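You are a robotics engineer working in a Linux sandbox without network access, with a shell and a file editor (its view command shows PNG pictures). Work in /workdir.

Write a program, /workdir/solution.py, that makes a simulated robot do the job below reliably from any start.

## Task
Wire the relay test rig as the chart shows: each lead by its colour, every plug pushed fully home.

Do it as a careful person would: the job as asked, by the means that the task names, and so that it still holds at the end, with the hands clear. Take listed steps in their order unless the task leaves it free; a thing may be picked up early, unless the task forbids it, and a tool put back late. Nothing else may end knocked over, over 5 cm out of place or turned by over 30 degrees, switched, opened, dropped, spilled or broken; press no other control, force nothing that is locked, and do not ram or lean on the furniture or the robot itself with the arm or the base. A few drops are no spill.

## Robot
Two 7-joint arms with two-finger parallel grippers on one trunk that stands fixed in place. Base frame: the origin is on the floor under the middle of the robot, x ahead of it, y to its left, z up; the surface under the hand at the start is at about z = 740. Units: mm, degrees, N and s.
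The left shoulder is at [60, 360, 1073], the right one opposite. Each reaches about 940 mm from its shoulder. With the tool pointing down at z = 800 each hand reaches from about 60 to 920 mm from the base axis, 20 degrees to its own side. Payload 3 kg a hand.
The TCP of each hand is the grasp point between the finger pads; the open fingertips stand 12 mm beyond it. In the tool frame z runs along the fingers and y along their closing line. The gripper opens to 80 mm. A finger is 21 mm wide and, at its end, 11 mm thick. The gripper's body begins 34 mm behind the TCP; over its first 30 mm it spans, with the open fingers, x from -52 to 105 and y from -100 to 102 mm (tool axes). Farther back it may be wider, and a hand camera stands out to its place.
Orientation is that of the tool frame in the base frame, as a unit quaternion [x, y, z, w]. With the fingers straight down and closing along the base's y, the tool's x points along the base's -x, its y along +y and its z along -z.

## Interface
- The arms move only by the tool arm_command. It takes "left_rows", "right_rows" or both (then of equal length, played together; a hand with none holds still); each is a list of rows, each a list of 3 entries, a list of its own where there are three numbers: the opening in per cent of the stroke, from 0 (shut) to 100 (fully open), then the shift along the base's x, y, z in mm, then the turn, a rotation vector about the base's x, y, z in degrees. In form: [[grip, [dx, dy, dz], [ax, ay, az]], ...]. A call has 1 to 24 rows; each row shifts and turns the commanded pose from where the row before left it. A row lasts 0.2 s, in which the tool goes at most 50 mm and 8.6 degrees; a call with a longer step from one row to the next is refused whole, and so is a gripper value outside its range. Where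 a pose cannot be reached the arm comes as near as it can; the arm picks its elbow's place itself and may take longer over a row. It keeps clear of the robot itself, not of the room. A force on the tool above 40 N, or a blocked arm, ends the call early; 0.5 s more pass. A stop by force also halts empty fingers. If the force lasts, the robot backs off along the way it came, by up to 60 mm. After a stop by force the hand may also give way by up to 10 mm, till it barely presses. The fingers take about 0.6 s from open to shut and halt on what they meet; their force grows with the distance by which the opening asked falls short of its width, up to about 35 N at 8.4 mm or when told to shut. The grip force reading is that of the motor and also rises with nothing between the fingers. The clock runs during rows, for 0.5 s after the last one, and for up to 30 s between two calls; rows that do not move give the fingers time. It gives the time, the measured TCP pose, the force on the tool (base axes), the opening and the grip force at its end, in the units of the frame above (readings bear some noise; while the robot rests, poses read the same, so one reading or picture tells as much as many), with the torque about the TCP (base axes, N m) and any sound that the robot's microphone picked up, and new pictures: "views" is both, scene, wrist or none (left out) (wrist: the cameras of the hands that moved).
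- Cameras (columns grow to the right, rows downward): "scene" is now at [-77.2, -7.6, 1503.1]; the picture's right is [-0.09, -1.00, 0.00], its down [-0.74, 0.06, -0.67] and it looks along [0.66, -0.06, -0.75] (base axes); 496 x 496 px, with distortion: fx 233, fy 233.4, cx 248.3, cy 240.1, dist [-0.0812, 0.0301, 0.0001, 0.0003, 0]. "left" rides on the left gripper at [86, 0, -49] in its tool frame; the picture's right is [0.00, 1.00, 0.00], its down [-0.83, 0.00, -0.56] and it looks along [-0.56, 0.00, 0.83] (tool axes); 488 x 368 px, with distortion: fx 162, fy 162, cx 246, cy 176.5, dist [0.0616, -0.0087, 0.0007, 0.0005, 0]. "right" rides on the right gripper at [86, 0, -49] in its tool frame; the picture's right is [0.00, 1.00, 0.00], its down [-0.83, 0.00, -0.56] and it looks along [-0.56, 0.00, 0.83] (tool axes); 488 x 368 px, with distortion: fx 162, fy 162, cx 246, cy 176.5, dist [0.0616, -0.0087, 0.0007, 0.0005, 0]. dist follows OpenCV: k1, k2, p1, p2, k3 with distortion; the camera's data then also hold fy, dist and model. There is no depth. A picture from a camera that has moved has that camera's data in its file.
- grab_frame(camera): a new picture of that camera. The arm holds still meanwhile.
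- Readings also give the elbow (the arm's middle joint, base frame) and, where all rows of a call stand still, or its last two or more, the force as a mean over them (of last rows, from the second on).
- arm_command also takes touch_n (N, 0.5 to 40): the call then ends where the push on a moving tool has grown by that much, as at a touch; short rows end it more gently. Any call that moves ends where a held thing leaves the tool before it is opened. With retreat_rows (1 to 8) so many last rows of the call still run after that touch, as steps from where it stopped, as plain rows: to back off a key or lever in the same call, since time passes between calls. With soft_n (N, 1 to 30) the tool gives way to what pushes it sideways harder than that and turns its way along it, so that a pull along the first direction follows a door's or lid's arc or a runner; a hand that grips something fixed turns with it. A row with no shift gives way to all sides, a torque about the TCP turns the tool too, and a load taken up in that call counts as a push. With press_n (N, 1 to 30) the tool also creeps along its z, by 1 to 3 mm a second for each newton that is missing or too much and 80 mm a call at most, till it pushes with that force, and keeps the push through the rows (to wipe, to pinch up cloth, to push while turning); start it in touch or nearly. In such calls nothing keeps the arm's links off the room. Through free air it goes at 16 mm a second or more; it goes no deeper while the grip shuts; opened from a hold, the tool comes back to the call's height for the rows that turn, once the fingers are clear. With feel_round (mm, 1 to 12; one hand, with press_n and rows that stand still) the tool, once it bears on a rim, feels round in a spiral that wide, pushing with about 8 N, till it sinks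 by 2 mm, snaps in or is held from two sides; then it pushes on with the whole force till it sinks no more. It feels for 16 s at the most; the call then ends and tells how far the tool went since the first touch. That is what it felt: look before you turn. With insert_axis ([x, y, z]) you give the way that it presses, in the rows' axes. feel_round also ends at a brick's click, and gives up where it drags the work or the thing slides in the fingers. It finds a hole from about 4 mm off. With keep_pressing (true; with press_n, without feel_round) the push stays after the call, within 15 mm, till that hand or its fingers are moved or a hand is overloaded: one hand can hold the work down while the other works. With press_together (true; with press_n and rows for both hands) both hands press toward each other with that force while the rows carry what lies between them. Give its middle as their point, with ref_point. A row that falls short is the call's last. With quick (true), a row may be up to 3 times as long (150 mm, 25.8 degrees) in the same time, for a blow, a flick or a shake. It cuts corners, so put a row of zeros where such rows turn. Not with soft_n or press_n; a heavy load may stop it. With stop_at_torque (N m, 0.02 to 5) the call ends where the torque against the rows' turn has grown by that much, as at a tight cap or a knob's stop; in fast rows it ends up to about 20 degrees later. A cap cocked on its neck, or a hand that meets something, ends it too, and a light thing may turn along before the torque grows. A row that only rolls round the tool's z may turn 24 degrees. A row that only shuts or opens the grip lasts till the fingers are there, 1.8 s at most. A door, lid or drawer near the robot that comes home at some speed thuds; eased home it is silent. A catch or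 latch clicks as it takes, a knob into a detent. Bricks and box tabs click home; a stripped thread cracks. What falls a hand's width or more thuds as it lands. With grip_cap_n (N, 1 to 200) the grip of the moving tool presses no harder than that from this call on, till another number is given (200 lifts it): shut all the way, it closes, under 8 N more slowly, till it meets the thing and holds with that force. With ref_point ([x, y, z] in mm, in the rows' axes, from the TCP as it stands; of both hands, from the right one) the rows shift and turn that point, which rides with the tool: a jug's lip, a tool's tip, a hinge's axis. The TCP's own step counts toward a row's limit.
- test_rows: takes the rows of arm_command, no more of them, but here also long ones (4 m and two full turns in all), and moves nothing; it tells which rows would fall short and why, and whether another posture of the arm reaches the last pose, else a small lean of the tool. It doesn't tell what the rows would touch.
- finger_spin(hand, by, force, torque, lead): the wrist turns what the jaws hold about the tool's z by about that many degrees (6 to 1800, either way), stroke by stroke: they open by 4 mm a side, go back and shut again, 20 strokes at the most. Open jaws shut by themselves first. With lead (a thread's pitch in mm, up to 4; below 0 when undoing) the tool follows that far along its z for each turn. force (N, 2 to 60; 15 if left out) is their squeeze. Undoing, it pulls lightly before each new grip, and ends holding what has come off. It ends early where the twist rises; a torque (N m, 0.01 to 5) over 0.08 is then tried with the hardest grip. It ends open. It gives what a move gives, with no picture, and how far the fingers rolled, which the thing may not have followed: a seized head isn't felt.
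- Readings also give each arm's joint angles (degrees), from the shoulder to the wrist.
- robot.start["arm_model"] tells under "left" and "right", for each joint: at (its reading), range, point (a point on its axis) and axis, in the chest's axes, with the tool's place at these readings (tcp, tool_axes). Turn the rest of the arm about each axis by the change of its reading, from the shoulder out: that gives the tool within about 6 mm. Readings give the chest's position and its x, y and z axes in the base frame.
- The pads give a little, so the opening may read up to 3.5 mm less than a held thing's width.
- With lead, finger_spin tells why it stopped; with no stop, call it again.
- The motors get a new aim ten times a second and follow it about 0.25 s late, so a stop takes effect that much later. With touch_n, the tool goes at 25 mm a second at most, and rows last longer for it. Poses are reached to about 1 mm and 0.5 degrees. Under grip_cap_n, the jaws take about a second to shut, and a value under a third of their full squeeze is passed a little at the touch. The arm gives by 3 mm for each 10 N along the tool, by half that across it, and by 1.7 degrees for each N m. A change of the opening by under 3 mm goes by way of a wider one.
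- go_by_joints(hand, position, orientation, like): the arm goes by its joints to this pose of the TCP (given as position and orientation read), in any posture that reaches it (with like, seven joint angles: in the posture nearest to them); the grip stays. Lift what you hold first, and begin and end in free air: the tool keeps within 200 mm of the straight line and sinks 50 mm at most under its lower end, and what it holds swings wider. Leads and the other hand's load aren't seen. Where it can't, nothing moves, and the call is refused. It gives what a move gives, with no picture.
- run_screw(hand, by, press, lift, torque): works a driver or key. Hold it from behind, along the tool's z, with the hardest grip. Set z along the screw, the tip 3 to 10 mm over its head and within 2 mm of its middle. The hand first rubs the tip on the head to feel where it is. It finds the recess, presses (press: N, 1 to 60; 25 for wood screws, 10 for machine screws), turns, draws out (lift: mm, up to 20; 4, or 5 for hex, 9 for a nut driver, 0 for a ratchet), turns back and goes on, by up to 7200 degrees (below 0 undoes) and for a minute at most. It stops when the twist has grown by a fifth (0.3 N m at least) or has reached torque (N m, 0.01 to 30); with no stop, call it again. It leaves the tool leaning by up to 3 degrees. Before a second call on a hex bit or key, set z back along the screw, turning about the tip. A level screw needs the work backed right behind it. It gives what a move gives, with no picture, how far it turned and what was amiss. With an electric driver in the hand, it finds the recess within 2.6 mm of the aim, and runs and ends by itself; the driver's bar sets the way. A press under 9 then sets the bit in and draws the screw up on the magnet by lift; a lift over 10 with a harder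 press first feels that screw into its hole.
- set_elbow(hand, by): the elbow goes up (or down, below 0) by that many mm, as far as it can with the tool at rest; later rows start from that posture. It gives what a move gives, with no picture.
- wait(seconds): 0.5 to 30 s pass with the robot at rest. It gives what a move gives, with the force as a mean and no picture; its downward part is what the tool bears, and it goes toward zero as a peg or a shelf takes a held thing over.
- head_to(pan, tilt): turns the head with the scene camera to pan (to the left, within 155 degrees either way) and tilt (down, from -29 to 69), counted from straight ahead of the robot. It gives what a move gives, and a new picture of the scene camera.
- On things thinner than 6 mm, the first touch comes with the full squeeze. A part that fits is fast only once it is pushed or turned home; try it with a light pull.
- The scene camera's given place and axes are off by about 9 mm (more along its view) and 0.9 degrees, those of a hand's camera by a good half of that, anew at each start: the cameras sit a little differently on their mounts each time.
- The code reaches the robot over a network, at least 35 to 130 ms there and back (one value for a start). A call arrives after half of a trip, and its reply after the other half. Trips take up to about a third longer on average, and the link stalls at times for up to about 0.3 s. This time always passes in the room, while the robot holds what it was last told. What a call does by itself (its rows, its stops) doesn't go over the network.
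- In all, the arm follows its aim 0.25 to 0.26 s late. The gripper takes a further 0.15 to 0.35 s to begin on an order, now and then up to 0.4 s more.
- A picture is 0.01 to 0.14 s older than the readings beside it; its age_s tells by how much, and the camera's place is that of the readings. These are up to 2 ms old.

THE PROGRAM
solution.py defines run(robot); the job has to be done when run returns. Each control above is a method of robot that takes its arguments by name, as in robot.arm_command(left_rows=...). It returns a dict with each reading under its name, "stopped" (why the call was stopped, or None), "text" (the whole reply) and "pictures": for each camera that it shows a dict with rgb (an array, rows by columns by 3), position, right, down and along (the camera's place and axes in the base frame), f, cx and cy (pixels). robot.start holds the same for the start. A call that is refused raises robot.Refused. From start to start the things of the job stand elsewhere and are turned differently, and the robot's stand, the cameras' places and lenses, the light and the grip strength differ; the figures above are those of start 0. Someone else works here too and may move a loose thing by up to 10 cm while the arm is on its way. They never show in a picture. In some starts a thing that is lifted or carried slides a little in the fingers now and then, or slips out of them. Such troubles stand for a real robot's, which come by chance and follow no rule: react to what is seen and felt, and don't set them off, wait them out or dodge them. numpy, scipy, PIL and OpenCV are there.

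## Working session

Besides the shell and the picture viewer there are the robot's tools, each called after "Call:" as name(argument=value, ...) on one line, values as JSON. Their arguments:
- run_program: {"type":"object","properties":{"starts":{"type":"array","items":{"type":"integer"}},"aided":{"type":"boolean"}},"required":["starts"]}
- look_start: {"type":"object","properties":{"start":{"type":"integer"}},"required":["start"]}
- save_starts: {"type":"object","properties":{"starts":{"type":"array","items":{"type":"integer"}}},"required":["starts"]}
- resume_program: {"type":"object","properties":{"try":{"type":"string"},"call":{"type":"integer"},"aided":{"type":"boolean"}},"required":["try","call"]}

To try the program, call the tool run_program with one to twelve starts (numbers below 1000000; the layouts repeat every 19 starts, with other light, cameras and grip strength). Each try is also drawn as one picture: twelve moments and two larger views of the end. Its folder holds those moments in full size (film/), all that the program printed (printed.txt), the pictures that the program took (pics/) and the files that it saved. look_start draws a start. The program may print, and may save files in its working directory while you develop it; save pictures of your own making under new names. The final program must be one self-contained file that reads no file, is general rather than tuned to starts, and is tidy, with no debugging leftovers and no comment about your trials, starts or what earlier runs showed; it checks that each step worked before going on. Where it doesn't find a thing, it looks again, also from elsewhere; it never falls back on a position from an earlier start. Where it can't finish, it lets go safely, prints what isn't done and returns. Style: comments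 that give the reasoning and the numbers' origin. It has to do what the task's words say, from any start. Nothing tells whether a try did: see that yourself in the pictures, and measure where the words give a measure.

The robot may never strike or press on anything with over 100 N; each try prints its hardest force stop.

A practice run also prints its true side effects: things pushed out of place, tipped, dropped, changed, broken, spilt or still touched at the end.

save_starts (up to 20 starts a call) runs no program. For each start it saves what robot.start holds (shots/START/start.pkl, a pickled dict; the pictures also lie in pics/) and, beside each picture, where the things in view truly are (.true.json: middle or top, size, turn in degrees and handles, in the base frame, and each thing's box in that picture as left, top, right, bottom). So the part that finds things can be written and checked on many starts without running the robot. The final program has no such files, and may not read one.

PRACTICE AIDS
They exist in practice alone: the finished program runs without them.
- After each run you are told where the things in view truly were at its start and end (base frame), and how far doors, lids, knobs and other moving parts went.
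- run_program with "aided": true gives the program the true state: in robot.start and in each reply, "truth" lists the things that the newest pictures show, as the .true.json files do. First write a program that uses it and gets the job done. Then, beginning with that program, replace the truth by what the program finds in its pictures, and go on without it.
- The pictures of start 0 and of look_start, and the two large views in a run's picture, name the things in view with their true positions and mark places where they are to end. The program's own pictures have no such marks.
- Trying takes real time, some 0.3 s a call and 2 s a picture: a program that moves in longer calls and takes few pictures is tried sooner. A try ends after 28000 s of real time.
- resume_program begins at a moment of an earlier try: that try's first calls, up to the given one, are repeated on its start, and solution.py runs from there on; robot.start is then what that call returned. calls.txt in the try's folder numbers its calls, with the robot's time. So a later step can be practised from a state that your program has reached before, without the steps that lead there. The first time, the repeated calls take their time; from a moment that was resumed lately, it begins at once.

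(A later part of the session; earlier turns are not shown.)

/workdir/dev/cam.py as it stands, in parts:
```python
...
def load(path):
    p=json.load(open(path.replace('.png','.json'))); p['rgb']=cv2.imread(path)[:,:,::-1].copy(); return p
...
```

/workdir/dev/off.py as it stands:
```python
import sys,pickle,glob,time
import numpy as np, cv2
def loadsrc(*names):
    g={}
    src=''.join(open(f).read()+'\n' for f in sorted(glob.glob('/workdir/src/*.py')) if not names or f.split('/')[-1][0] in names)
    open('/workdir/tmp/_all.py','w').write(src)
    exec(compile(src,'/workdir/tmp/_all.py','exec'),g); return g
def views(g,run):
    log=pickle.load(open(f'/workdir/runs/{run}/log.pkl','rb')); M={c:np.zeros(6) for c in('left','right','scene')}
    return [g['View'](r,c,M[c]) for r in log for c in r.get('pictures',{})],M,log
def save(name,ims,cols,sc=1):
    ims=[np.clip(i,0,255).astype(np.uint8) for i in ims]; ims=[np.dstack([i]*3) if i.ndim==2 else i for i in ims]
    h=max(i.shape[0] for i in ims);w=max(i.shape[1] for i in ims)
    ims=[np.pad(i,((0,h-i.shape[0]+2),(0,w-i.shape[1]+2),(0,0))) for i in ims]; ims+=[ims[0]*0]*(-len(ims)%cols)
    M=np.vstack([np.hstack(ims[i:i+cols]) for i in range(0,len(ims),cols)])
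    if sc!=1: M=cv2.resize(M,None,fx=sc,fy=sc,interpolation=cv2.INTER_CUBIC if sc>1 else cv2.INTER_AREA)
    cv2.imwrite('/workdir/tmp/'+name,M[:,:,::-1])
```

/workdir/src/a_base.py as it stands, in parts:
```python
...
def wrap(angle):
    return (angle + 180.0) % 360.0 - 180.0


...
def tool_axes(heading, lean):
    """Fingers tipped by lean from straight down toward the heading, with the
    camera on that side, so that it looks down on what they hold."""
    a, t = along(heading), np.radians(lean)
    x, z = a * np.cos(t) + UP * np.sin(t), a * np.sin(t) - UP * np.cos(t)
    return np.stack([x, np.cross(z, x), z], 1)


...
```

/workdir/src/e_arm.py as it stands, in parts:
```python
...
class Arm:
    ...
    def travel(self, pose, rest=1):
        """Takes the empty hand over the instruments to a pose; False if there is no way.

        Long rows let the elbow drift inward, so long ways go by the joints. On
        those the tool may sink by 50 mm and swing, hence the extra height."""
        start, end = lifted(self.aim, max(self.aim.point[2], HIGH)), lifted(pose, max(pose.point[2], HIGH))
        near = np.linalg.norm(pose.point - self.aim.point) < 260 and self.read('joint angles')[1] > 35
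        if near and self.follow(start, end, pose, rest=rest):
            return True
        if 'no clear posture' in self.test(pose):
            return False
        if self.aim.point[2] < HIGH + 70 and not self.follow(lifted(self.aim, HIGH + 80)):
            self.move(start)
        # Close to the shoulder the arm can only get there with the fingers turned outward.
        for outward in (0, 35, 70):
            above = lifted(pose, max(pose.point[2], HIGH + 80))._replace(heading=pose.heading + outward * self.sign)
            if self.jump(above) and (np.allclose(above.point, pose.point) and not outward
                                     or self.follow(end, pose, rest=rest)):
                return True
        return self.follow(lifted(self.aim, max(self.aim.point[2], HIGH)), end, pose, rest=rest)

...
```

```bash
cd /workdir/dev && python3 - <<'EOF'
from off import *
globals().update(loadsrc('a'))
o=pickle.load(open('../runs/014_start0/reach.pkl','rb'))
S=np.array([60,360,1073.])
k=np.array([0 if not t else 2 if 'no clear posture' in t else 1 for *_,t in o]); st=np.array(['stretched' in t for *_,t in o])
for L in (160,180,207,230):
    W=np.array([np.array([x,y,757.])-L*tool_axes(h,44)[:,2]-S for x,y,h,t in o]); d=np.linalg.norm(W,axis=1)
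    print(L,'ok max',np.sort(d[k<2])[-5:].round(),'stretched min',np.sort(d[st])[:5].round())
W=np.array([np.array([x,y,757.])-207*tool_axes(h,44)[:,2]-S for x,y,h,t in o]); d=np.linalg.norm(W,axis=1); r=np.linalg.norm(W[:,:2],axis=1)
rel=wrap(np.array([h for x,y,h,t in o])-np.degrees(np.arctan2(W[:,1],W[:,0])))
print('rel heading across; r down; share direct-ok / impossible')
for r0 in range(50,760,50):
    line=''
    for a in range(180,-180,-15):
        m=(r>=r0)&(r<r0+50)&(rel<=a)&(rel>a-15)
        line+=' '+(('%d%d%d'%tuple(min(9,(k[m]==i).sum()) for i in range(3))).replace('0','.') if m.any() else '   ')
    print('%3d'%r0,line)
print('   ',''.join('%4d'%a for a in range(180,-180,-15)))
EOF
```

```text
160 ok max [813. 814. 818. 818. 821.] stretched min [777. 781. 783. 785. 791.]
180 ok max [808. 809. 811. 813. 815.] stretched min [787. 791. 793. 794. 799.]
207 ok max [804. 807. 808. 808. 813.] stretched min [801. 805. 805. 807. 807.]
230 ok max [809. 810. 811. 813. 813.] stretched min [811. 813. 815. 815. 817.]
rel heading across; r down; share direct-ok / impossible
 50                                      ..1 ..1         ..1 ..1                                    
100                          ..1 ..1 .1. ..1 .11 ..1     .21 ..1 .1. ..1 ..1                        
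150                      ..2     .1. 2..     1.. ..2 ..1 .2.     1.. 11.     ..2                    
200                  ..2 .1. 21. 1.. 11.     1.. ..2 ..2 .1.     11. 1.. 21. 1.. 1.1                
250              2.. 31.     31. 1.. 2.. 3.. 1..     1.1     31. 2..     21.     4.. 11.            
300  2.. 2.. 3.. 4.. 1.. 2.. 2.. 2.. 3.. 3.. 3.. 21. 3.. 3.. 3.. 1.. 31. 2.. 1.. 2.. 13. .2. .1. 1..
350  1.. 2.. 3.. 1.. 2.. 2.. 5.. 3.. 1.. 3.. 1.. 3.. 21. 2.. 2.. 2.. 3.. 2.. 4.. .1. .1. .3. 11. 11.
400  2.. 3.. 3.. 1.. 4.. 5.. 2.. 2.. 5.. 2.. 3.. 3.. 2.. 2.. 4.. 5.. 1.. 3.. 31. .4. .1. 11. .2. 1..
450  2.. 4.. 3.. 4.. 4.. 2.. 5.. 3.. 1.. 4.. 3.. 21. 4.. 31. 1.. 2.. 3.. 5.. .2. .3. .2. 12. 21. 21.
500  3.. 4.. 5.. 5.. 2.. 3.. 2.. 4.. 3.. 3.. 4.. 3.. 2.. 3.. 3.. 4.. 3.. .4. .4. .1. 14. .2. 21. 3..
550  4.. 5.. 2.. 4.. 5.. 1.. 6.. 2.. 4.. 5.1 3.. 5.1 4.. 41. 6.. 3.. 21. .4. .2. .3. 11. 11. 21. 3..
600  2.. 4.. 6.. 2.. 4.1 4.. 3.. 6.1 4.. 6.. 4.. 4.. 4.. 5.. 5.. 51. .4. .4. .3. .2. 14. 23. 31. 2..
650  7.. 3.. 3.. 4.1 4.. 5.. 6.1 4.. 5.. 2.. 2.. 3.. 3.. 1.. 2.. 23. .6. .6. .5. .4. 11. 2.. 11. 5..
700  5.. 4.. 7.. 4.. 6.1 5.. 5.. 4.. 2.. 2..     2.. 1.. 3.. 11. .2. .3. .5. .5. .5. 12. 23. 31. 4..
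750  3.1 3.1 3.1 5.2 2.4 5.. 2.1 2.. ..1 1.1 1.1 ..1 ..1 ..1 .11     .21 ..2 .2. 114 122 111 3.2 3.2
     180 165 150 135 120 105  90  75  60  45  30  15   0 -15 -30 -45 -60 -75 -90-105-120-135-150-165
```

```bash
cd /workdir && cat dev/e6.py; cat runs/009_start0/printed.txt | cut -c1-330 | head -70; cat dev/e8.py
```

```text
import cv2
def fwdR(h,l=44): return tool_R(h+180,-l)
def sproj(p,X):
    c=(X-np.array(p['position']))@np.array([p['right'],p['down'],p['along']]).T
    K=np.array([[p['f'],0,p['cx']],[0,p['fy'],p['cy']],[0,0,1.]])
    return cv2.projectPoints(c,np.zeros(3),np.zeros(3),K,np.array(p['dist'],float))[0].reshape(-1,2)
def ortho(p,O,U,V,w,h,res):
    u,v=np.meshgrid(np.arange(w)*res,np.arange(h)*res)
    X=np.array(O)+u[...,None]*np.array(U)+v[...,None]*np.array(V)
    uv=sproj(p,X.reshape(-1,3)).reshape(h,w,2).astype(np.float32)
    return cv2.remap(p['rgb'],uv[...,0],uv[...,1],cv2.INTER_CUBIC)
def jig(p):
    im=ortho(p,[1150,600,840],[0,-1,0],[-1,0,0],300,200,4.0).astype(np.float32)
    n=im/np.median(im[70:170,50:250].reshape(-1,3),0)
    g=np.clip((n[...,1]-np.maximum(n[...,0],n[...,2]))/0.12,0,1)
    b=np.clip((n[...,2]-n[...,0])/0.15,0,1)*(n[...,2]>n[...,1])
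    sc=cv2.blur(g,(25,19))*cv2.blur(b,(61,39)); j,i=np.unravel_index(sc.argmax(),sc.shape)
    return 1150-4*j-80,600-4*i
class Y(X):
    def __init__(s,robot):
        X.__init__(s,robot); s.cmd={h:X.pose(s,h) for h in ('left','right')}
    def pose(s,h): return s.cmd[h]
    def go(s,h,p,R,**kw):
        r=s.move(h,p,R,**kw); m=X.pose(s,h)
        bad = r['stopped'] or 'out of reach' in r['text']
        s.cmd[h]=m if bad else (np.array(p,float),R)
        print(h,np.round(p).tolist(),'err',(m[0]-p).round(1),Rot.from_matrix(m[1]@R.T).as_rotvec(degrees=True).round(1),'q',np.round(r[h+'_joint angles']).astype(int).tolist(),'t',r['time'],[l for l in r['text'].split('\n') if 'reach' in l or 'stop' in l])
        return r
    def gbj(s,h,p,R,like):
        r=s.take(s.r.go_by_joints(hand=h,position=list(map(float,p)),orientation=Rot.from_matrix(R).as_quat().tolist(),like=like)); s.cmd[h]=(np.array(p,float),R)
        print('gbj',h,X.pose(s,h)[0]-p,np.round(r[h+'_joint angles']).astype(int).tolist(),r['time'])

def trows(x,h,poses):
    p0,R0=x.cmd[h]; rows=[]
    for p,R in poses:
        p=np.array(p,float); rows.append([30,(p-p0).tolist(),Rot.from_matrix(R@R0.T).as_rotvec(degrees=True).tolist()]); p0,R0=p,R
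    return x.r.test_rows(**{h+'_rows':rows})
def run(robot):
    x=Y(robot); out=[]
    park={'left':([400,560,1000],fwdR(70)),'right':([400,-560,1000],fwdR(-70))}
    for h,s in (('left',1),('right',-1)):
        x.go(h,[450,s*480,1050],fwdR(s*110))
        x.go(h,*park[h])
    t0=time.time()
    f=open('reach.txt','w')
    for hd in (-15,15):
        print('insert heading',hd,file=f)
        for X_ in (800,740,680,620,560,500,460):
            line=''
            for Y_ in range(480,-301,-60):
                S=np.array([X_,Y_,802.]); a=hv(hd)
                t=trows(x,'left',[([max(X_-170,380),Y_,950],fwdR(60)),(S-a*110+[0,0,30],fwdR(hd)),(S-a*22,fwdR(hd))])
                out.append((hd,X_,Y_,t['text'])); line+=' .' if 'every row' in t['text'] else ' X'
            print(X_,line,file=f)
    for hd in (90,30,-30,-90):
        print('pick heading',hd,file=f)
        for X_ in (760,660,560,460,360,260):
            line=''
            for Y_ in range(500,-401,-100):
                S=np.array([X_,Y_,756.])
                t=trows(x,'left',[([500,Y_*0.5+150,950],fwdR((70+hd)/2)),(S+[0,0,120],fwdR(hd)),(S,fwdR(hd))])
                out.append((hd,X_,Y_,t['text'])); line+=' .' if 'every row' in t['text'] else ' X'
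            print(X_,line,file=f)
    f.close(); pickle.dump(out,open('reach.pkl','wb')); print(time.time()-t0, t)
left [450, 480, 1050] err [-2.5  0.9 -1.2] [0.2 0.  0. ] q [0, -14, 0, 141, -42, 76, -51] t 2.8 []
left [400, 560, 1000] err [-2.  -0.6 -0.2] [ 0.3 -0.1 -0.1] q [-10, -30, -16, 165, -81, 37, -70] t 4.6 []
right [450, -480, 1050] err [-1.   0.1 -0.7] [ 0.1  0.2 -0. ] q [4, -14, -3, 140, -43, 77, -51] t 7.4 []
right [400, -560, 1000] err [ 0.3 -0.9  0.2] [-0.1  0.1  0. ] q [-7, -30, -19, 164, -82, 38, -70] t 9.0 []
136.7886447906494 {'stopped': None, 'text': "left hand would fall short: row 3 (row 3: the arm would meet the robot's body; short by 68.0 mm and 0.0 degrees; no clear posture reaches the last pose from here; it does with the tool turned by [-11.0, 8.0, -7.0] degrees about the base axes)", 'left hand would fall short': "row 3 (ro

import pickle,time
class Rec:
    def __init__(s,r): s.r=r; s.log=[]; s.start=r.start; s.Refused=r.Refused
    def __getattr__(s,n):
        f=getattr(s.r,n)
        def g(**k):
            try: rep=f(**k)
            except s.Refused as e:
                print('  refused',n,np.round(k.get('position',0)),str(e)[:100]); raise
            if n!='test_rows':
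                s.log.append(rep)
                if rep['stopped'] or 'out of reach' in rep['text']: print('  !',n,rep['stopped'],[l[:160] for l in rep['text'].split('\n') if 'reach' in l])
            elif 'every row' not in rep['text']: print('  ?',rep['text'][:170])
            return rep
        return g
def run(robot):
    robot=Rec(robot); F_=open('q.txt','w')
    F=rough_jig(View(robot.start,'scene',np.zeros(6)))
    arms=[Arm(robot,s) for s in ('left','right')]
    for a in arms: a.park()
    for a in arms:
        s=a.sign
        for dx,dy,z,h,l in ((-160,130,900,80,44),(-160,-10,900,60,44),(-130,20,885,-25,44),(-140,190,885,25,44))+(((-20,30,1080,0,80),) if s>0 else ()):
            ok=a.travel(Pose(np.array([F[0]+dx,F[1]+s*dy,z]),s*h,l))
            if ok: a.look()
            print(a.side,ok,a.read('joint angles').round().astype(int).tolist(),a.reply['time'],file=F_)
        a.park()
    F_.close(); pickle.dump(robot.log,open('log.pkl','wb'))
```

```bash
cd /workdir && cat dev/e4.py; cut -c1-260 runs/006_start0/printed.txt | tail -42; cat runs/006_start0/calls.txt | tail -22; python3 - <<'EOF'
import pickle
log=pickle.load(open('runs/006_start0/log.pkl','rb'))
for r in log:
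    if 'heard' in r['text'] or 'feel' in r['text'] or 'felt' in r['text']:
        print({k:v for k,v in r.items() if k not in('pictures','text','truth') and not k.startswith('right')}); print(r['text'][:300])
EOF
```

```text
def brief(r, col):
    for t in r.get('truth', []):
        if t['name'].startswith(col): print('    ', t['name'], t['centre'], t.get('yaw'), t.get('tilt'), t.get('corners'))
def job(x, robot, h, col, c, hd, sock, shd, lean, fwd, like, box):
    RR = (lambda a: tool_R(a+180,-lean)) if fwd else (lambda a: tool_R(a,lean))
    g = np.array(c,float) + hv(hd)*(8-23); g[2]=756.8
    r=x.take(robot.go_by_joints(hand=h, position=(g+[0,0,200]).tolist(), orientation=Rot.from_matrix(RR(hd)).as_quat().tolist(), like=like)); show(r,h,'gbj')
    x.move(h, g+[0,0,120], RR(hd), grip=30, still=2)
    r=x.move(h, g+[0,0,30], RR(hd), still=3, views='wrist'); show(r,h,'above')
    r=x.move(h, g, RR(hd), mm=10, still=3, views='wrist'); show(r,h,'down')
    r=x.move(h, grip=0, still=2, views='wrist'); show(r,h,'grip'); brief(r,col)
    r=x.move(h, g+[0,0,60], RR(hd), mm=20, still=2, views='wrist'); show(r,h,'lift'); brief(r,col)
    s=np.array(sock,float)+[0,0,10.5]
    d,w,n=x.steps(h, s-hv(shd)*120, RR(shd))
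    t=robot.test_rows(**{h+'_rows':[[0,d.tolist(),w.tolist()]]}); print({k:v for k,v in t.items()})
    r=x.move(h, s-hv(shd)*120, RR(shd), still=2, views='wrist'); show(r,h,'pre'); brief(r,col)
    r=x.move(h, s-hv(shd)*50, RR(shd), mm=20, still=3, views='wrist'); show(r,h,'near'); brief(r,col)
    r=x.move(h, s-hv(shd)*30, RR(shd), mm=2, touch_n=3, views='wrist'); show(r,h,'touch'); brief(r,col)
    r=x.take(robot.arm_command(**{h+'_rows':[[0,[0,0,0],[0,0,0]]]*5}, press_n=12, feel_round=5, insert_axis=hv(shd).tolist(), views='wrist')); show(r,h,'feel'); print([l for l in r['text'].split('\n') if not l.startswith(('left_','right_','chest','head'))]); brief(r,(col,box))
    for i in range(8):
        p,R=x.pose(h)
        r=x.take(robot.arm_command(**{h+'_rows':[[0,(hv(shd)*1).tolist(),[0,0,0]]]*1+[[0,[0,0,0],[0,0,0]]]*3})); show(r,h,'push')
        if np.linalg.norm(r[h+'_force'])>16: break
    r=x.move(h, grip=30, still=2, views='wrist'); show(r,h,'open'); brief(r,(col,box))
    p,R=x.pose(h)
    r=x.move(h, p-hv(shd)*30+[0,0,50], still=2, views='wrist'); show(r,h,'back'); brief(r,col)
    r=x.move(h, p-hv(shd)*100+[0,0,200], still=2, views='both')
def run(robot):
    x = X(robot); t0=time.time()
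    x.move('right', [450,-450,1100], tool_R(0,0))
    job(x, robot, 'left', 'red', [442,355,746], 90.5, [576.5,229.3,790], -2, 42, True, [17, 30, -2, 133, -58, 48, -23], 'bench')
    x.move('left', [450,450,1100], tool_R(180,0))
    n=hv(-7); u=hv(83)
    job(x, robot, 'right', 'green', [423,-277,746], -95, np.array([658,-204,790])-95*n, -7, 33, False, [20, 30, 0, 133, 58, 48, -160], 'mill')
    x.save()
     green banana plug [456.0, 196.0, 746.0] -157.0 90 None
     green banana plug [423.0, -276.0, 747.0] 75.0 91 None
lift t 54.7 [425.7, -260.5, 814.9] F [-0.9, -0.7, 0.5] T [-0.03, -0.01, -0.03] w 12.6 35.6 q [136, -35, -113, 143, -67, 70, -189] | None []
     green test lead [441.0, -44.0, 761.0] None None [[427.0, -244.0, 803.0], [427.0, -244.0, 803.0], [454.0, 160.0, 746.0], [454.0, 160.0, 746.0]]
     green banana plug [456.0, 192.0, 746.0] -65.0 90 None
     green banana plug [424.0, -275.0, 804.0] 75.0 91 None
{'stopped': None, 'text': 'right hand would fall short: row 1 (row 1: joint 7 at its end (1 is at the shoulder); short by 43.0 mm and 44.0 degrees; another posture of the arm reaches the last pose)', 'right hand would fall short': 'row 1 (row 1: joint 7 at its
pre t 56.5 [434.0, -220.0, 810.5] F [-0.4, -0.3, 0.5] T [0.03, -0.05, -0.01] w 12.6 35.0 q [136, -34, -110, 150, -92, 62, -208] | None []
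     green test lead [431.0, -20.0, 757.0] None None [[414.0, -197.0, 796.0], [424.0, -207.0, 798.0], [458.0, 175.0, 746.0], [458.0, 175.0, 746.0]]
     green banana plug [455.0, 207.0, 746.0] -175.0 90 None
     green banana plug [443.0, -232.0, 799.0] 131.0 92 None
near t 57.5 [440.7, -220.0, 811.3] F [-0.3, -1.3, 0.3] T [0.02, 0.01, -0.02] w 12.6 34.7 q [147, -23, -122, 150, -90, 50, -209] | None []
     green test lead [431.0, -21.0, 757.0] None None [[420.0, -198.0, 796.0], [430.0, -208.0, 799.0], [458.0, 175.0, 746.0], [458.0, 175.0, 746.0]]
     green banana plug [456.0, 207.0, 746.0] -174.0 90 None
     green banana plug [451.0, -232.0, 800.0] 150.0 93 None
touch t 61.1 [449.1, -216.2, 808.6] F [0.9, 0.1, -0.3] T [-0.03, 0.02, 0.01] w 12.6 35.7 q [163, -18, -138, 149, -93, 42, -209] | None []
     green test lead [432.0, -20.0, 756.0] None None [[424.0, -192.0, 792.0], [437.0, -204.0, 796.0], [458.0, 176.0, 746.0], [458.0, 176.0, 746.0]]
     green banana plug [456.0, 207.0, 746.0] -174.0 90 None
     green banana plug [461.0, -227.0, 798.0] 165.0 93 None
feel t 73.7 [451.3, -216.9, 809.7] F [-0.5, -0.8, -0.2] T [-0.03, 0.0, 0.03] w 12.6 35.4 q [162, -18, -138, 149, -92, 42, -209] | None []
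['time: 73.7', 'right hand out of reach, approached as far as the arm can: row 2, 3, 4, 5 (row 2: joint 1, 7 at its end (1 is at the shoulder); short by 0.0 mm and 0.0 degrees)', "right joints allow a turn about the tool's z of: [320.0, 0.0]"]
     green test lead [433.0, -21.0, 756.0] None None [[426.0, -193.0, 793.0], [440.0, -205.0, 797.0], [458.0, 176.0, 746.0], [458.0, 176.0, 746.0]]
     green banana plug [456.0, 207.0, 746.0] -174.0 90 None
     green banana plug [463.0, -228.0, 799.0] 164.0 93 None
     milliohm meter [658.0, -204.0, 802.0] -97.0 0 None
push t 75.2 [451.3, -216.9, 809.7] F [0.1, 0.9, 0.4] T [0.01, 0.01, -0.03] w 12.6 35.2 q [162, -18, -138, 149, -92, 42, -209] | None []
push t 76.0 [451.3, -216.9, 809.7] F [0.0, -0.4, -0.5] T [0.03, 0.0, -0.02] w 12.6 34.4 q [162, -18, -138, 149, -92, 42, -209] | None []
push t 77.4 [452.2, -217.2, 809.7] F [-0.5, -0.3, -1.0] T [0.02, -0.02, 0.0] w 12.6 34.5 q [162, -18, -138, 149, -92, 42, -209] | None []
push t 78.7 [453.3, -217.2, 809.6] F [-0.4, 0.5, -0.2] T [0.03, 0.0, 0.0] w 12.6 34.9 q [162, -18, -138, 149, -93, 42, -209] | None []
push t 80.1 [453.3, -217.3, 809.6] F [-0.4, 0.2, 0.2] T [-0.01, -0.02, 0.04] w 12.6 35.2 q [162, -18, -138, 149, -93, 42, -209] | None []
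push t 81.5 [454.3, -217.3, 809.4] F [0.2, 0.3, -0.1] T [-0.02, 0.0, 0.01] w 12.6 35.6 q [162, -18, -138, 149, -93, 42, -209] | None []
push t 82.8 [455.5, -217.4, 809.2] F [0.9, 0.5, 1.0] T [0.01, 0.05, 0.0] w 12.6 35.2 q [162, -18, -138, 149, -93, 42, -209] | None []
push t 84.3 [454.5, -218.0, 810.8] F [-0.5, 0.7, -0.1] T [-0.01, 0.04, 0.03] w 12.6 34.8 q [162, -18, -138, 149, -93, 41, -209] | None []
open t 85.9 [454.4, -218.0, 810.8] F [-0.1, 0.7, -0.1] T [0.03, 0.04, 0.03] w 23.9 0.1 q [162, -18, -138, 149, -93, 41, -209] | None []
     green test lead [435.0, -24.0, 746.0] None None [[442.0, -220.0, 746.0], [442.0, -220.0, 746.0], [458.0, 176.0, 746.0], [458.0, 176.0, 746.0]]
     green banana plug [456.0, 208.0, 746.0] -165.0 90 None
     green banana plug [456.0, -249.0, 746.0] -114.0 90 None
     milliohm meter [658.0, -204.0, 802.0] -97.0 0 None
back t 86.6 [454.4, -218.0, 810.8] F [0.4, 0.0, 0.6] T [0.01, -0.01, 0.01] w 23.9 0.1 q [162, -18, -138, 149, -93, 41, -209] | None []
     green test lead [435.0, -24.0, 746.0] None None [[442.0, -220.0, 746.0], [442.0, -220.0, 746.0], [458.0, 176.0, 746.0], [458.0, 176.0, 746.0]]
     green banana plug [456.0, 208.0, 746.0] -165.0 90 None
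     green banana plug [456.0, -249.0, 746.0] -114.0 90 None
27 49.8 s arm_command
28 51.5 s arm_command
29 53.1 s arm_command
30 54.7 s arm_command
31 54.8 s test_rows
32 56.5 s arm_command
33 57.5 s arm_command
34 59.1 s arm_command
35 60.2 s arm_command
36 61.1 s arm_command
37 73.7 s arm_command
38 75.2 s arm_command
39 76.0 s arm_command
40 77.4 s arm_command
41 78.7 s arm_command
42 80.1 s arm_command
43 81.5 s arm_command
44 82.8 s arm_command
45 84.3 s arm_command
46 85.9 s arm_command
47 86.6 s arm_command
48 87.4 s arm_command
{'stopped': None, 'time': 32.3, 'left_position': [554.3, 229.0, 802.1], 'left_orientation': [0.937, -0.018, 0.348, 0.007], 'left_force': [-8.0, -1.3, 1.0], 'left_mean force': [-8.28, -0.37, 0.44], 'left_torque': [-0.01, 0.03, -0.05], 'left_grip_width': 12.8, 'left_finger_force': 34.9, 'left_joint angles': [13.1, 23.7, 0.5, 131.8, -153.9, 17.3, -16.5], 'left_elbow': [257.4, 314.2, 1328.4], "left joints allow a turn about the tool's z of": [210.0, -220.0], 'chest position': [-0.1, 0.1, 1073.0], 'chest axes': [[1.0, 0.0, 0.0002], [0.0, 1.0, 0.0], [-0.0002, 0.0, 1.0]], 'head pan, tilt': [-5.0, 48.2], 'heard': 'snap'}
time: 32.3
left_position: [554.3, 229.0, 802.1]
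left_orientation: [0.937, -0.018, 0.348, 0.007]
left_force: [-8.0, -1.3, 1.0]
left_mean force: [-8.28, -0.37, 0.44]
left_torque: [-0.01, 0.03, -0.05]
left_grip_width: 12.8
left_finger_force: 34.9
left_joint angles: [13.1, 23.7, 0.5, 131.8, -153.9, 17.3
```

```bash
cd /workdir && cut -c1-420 runs/006_start0/printed.txt | head -48 | grep -v 'test lead'
```

```text
gbj t 3.7 [442.1, 339.9, 957.1] F [0.6, -0.2, 0.1] T [-0.01, 0.0, -0.02] w 79.9 0.0 q [15, -9, 4, 149, -44, 64, -42] | None []
above t 6.8 [442.2, 339.0, 785.7] F [-0.7, 0.2, 0.5] T [-0.01, -0.05, -0.03] w 24.7 0.1 q [14, 20, 2, 145, -60, 49, -20] | None []
down t 8.6 [443.0, 340.4, 756.2] F [-0.1, 0.1, 0.3] T [0.02, 0.04, 0.0] w 24.7 0.0 q [14, 25, 1, 142, -63, 47, -17] | None []
grip t 10.2 [443.0, 340.4, 756.1] F [-0.1, 0.2, -0.4] T [0.01, -0.01, -0.02] w 12.8 34.6 q [14, 25, 1, 142, -63, 47, -17] | None []
     red banana plug [443.0, 355.0, 747.0] -83.0 91 None
     red banana plug [369.0, -106.0, 746.0] -29.0 90 None
lift t 11.9 [440.8, 340.1, 816.5] F [0.7, -1.9, 0.5] T [0.0, -0.02, -0.02] w 12.8 34.8 q [13, 14, 2, 147, -57, 51, -24] | None []
     red banana plug [441.0, 354.0, 807.0] -116.0 91 None
     red banana plug [372.0, -100.0, 746.0] -42.0 90 None
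pre t 15.4 [457.0, 234.4, 802.2] F [-0.6, -0.7, -0.7] T [0.01, -0.02, 0.0] w 12.8 34.5 q [13, 14, 5, 150, -154, 28, -13] | None []
     red banana plug [471.0, 234.0, 793.0] -171.0 91 None
     red banana plug [371.0, -104.0, 746.0] 166.0 90 None
near t 17.4 [527.2, 229.3, 800.8] F [0.6, -0.6, 0.4] T [0.0, 0.0, -0.02] w 12.8 34.9 q [14, 21, 1, 138, -155, 22, -14] | None []
     red banana plug [542.0, 229.0, 791.0] 156.0 91 None
     red banana plug [371.0, -105.0, 746.0] 170.0 90 None
STOPPED stopped in row 8 (left hand): the force on the tool changed by as much as was asked; the commanded pose now lies on the row's line, as far along as the tool got
touch t 19.5 [536.6, 231.8, 800.8] F [-0.4, -0.6, 0.3] T [0.01, -0.02, -0.04] w 12.8 34.9 q [13, 22, 1, 136, -156, 21, -14] | stopped in row 8 (left hand): the force on the tool changed by as much as was asked; the commanded pose now lies on the row's line, as far along as the tool got [('stopped in row 8 (left hand)', "the force on the tool changed by as much as was asked; the commanded pose now lies on the row's li
     red banana plug [551.0, 231.0, 791.0] 156.0 91 None
     red banana plug [370.0, -106.0, 746.0] 172.0 90 None
feel t 22.7 [550.5, 229.0, 802.1] F [-0.1, -0.9, -0.1] T [0.0, 0.03, 0.02] w 12.8 34.8 q [13, 23, 1, 133, -154, 18, -16] | stopped in row 5 (left hand): it sank and bears again, or is held from two sides; the commanded pose is now the measured one [('the left tool went since the first touch', [12.2, -1.2, 0.9]), ('stopped in row 5 (left hand)', 'it sank and bears again, or is held from two sides; the commanded pose i
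['time: 22.7', "left joints allow a turn about the tool's z of: [210.0, -220.0]", 'the left tool went since the first touch: [12.2, -1.2, 0.9]', 'stopped in row 5 (left hand): it sank and bears again, or is held from two sides; the commanded pose is now the measured one']
     red banana plug [565.0, 229.0, 792.0] 34.0 90 None
     red banana plug [370.0, -106.0, 746.0] 175.0 90 None
     bench supply [673.0, 270.0, 802.0] -92.0 0 None
push t 24.1 [550.5, 229.0, 802.1] F [-3.6, -0.6, 0.2] T [-0.02, -0.01, 0.03] w 12.8 35.2 q [13, 23, 1, 133, -154, 18, -16] | None []
push t 25.4 [550.5, 229.0, 802.1] F [-4.2, -0.3, 1.0] T [-0.01, 0.02, 0.04] w 12.8 36.0 q [13, 23, 1, 133, -154, 18, -16] | None []
push t 26.8 [550.5, 229.0, 802.0] F [-7.3, 1.2, 4.2] T [0.01, -0.02, 0.04] w 12.8 35.2 q [13, 23, 1, 133, -154, 18, -16] | None []
push t 28.2 [552.6, 229.1, 801.9] F [-7.4, 1.3, 3.7] T [0.02, -0.1, 0.06] w 12.8 34.8 q [13, 24, 0, 132, -154, 18, -16] | None []
push t 29.6 [552.6, 229.1, 801.9] F [-8.2, 1.9, 2.9] T [-0.01, -0.03, 0.08] w 12.8 35.3 q [13, 24, 0, 132, -154, 18, -16] | None []
push t 31.0 [552.7, 229.2, 801.8] F [-8.0, -0.7, 4.2] T [0.0, -0.06, -0.05] w 12.8 34.9 q [13, 24, 1, 132, -154, 18, -16] | None []
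push t 32.3 [554.3, 229.0, 802.1] F [-8.0, -1.3, 1.0] T [-0.01, 0.03, -0.05] w 12.8 34.9 q [13, 24, 0, 132, -154, 17, -16] | None [('heard', 'snap')]
push t 33.7 [554.3, 229.0, 802.1] F [-10.6, 0.2, 1.2] T [0.0, 0.03, 0.01] w 12.8 35.2 q [13, 24, 0, 132, -154, 17, -17] | None []
open t 35.7 [554.3, 229.0, 802.0] F [-0.5, 0.5, 0.6] T [0.02, -0.01, -0.03] w 23.9 0.0 q [13, 24, 0, 132, -154, 17, -17] | None []
     red banana plug [568.0, 228.0, 792.0] 37.0 90 None
     red banana plug [370.0, -107.0, 746.0] 176.0 90 None
     bench supply [673.0, 270.0, 802.0] -92.0 0 None
back t 37.1 [527.9, 230.3, 852.8] F [-1.1, 0.0, -0.2] T [0.01, 0.0, -0.02] w 23.9 0.1 q [15, 13, -1, 138, -149, 14, -21] | None []
     red banana plug [568.0, 228.0, 792.0] 37.0 90 None
     red banana plug [370.0, -107.0, 746.0] 176.0 90 None
```

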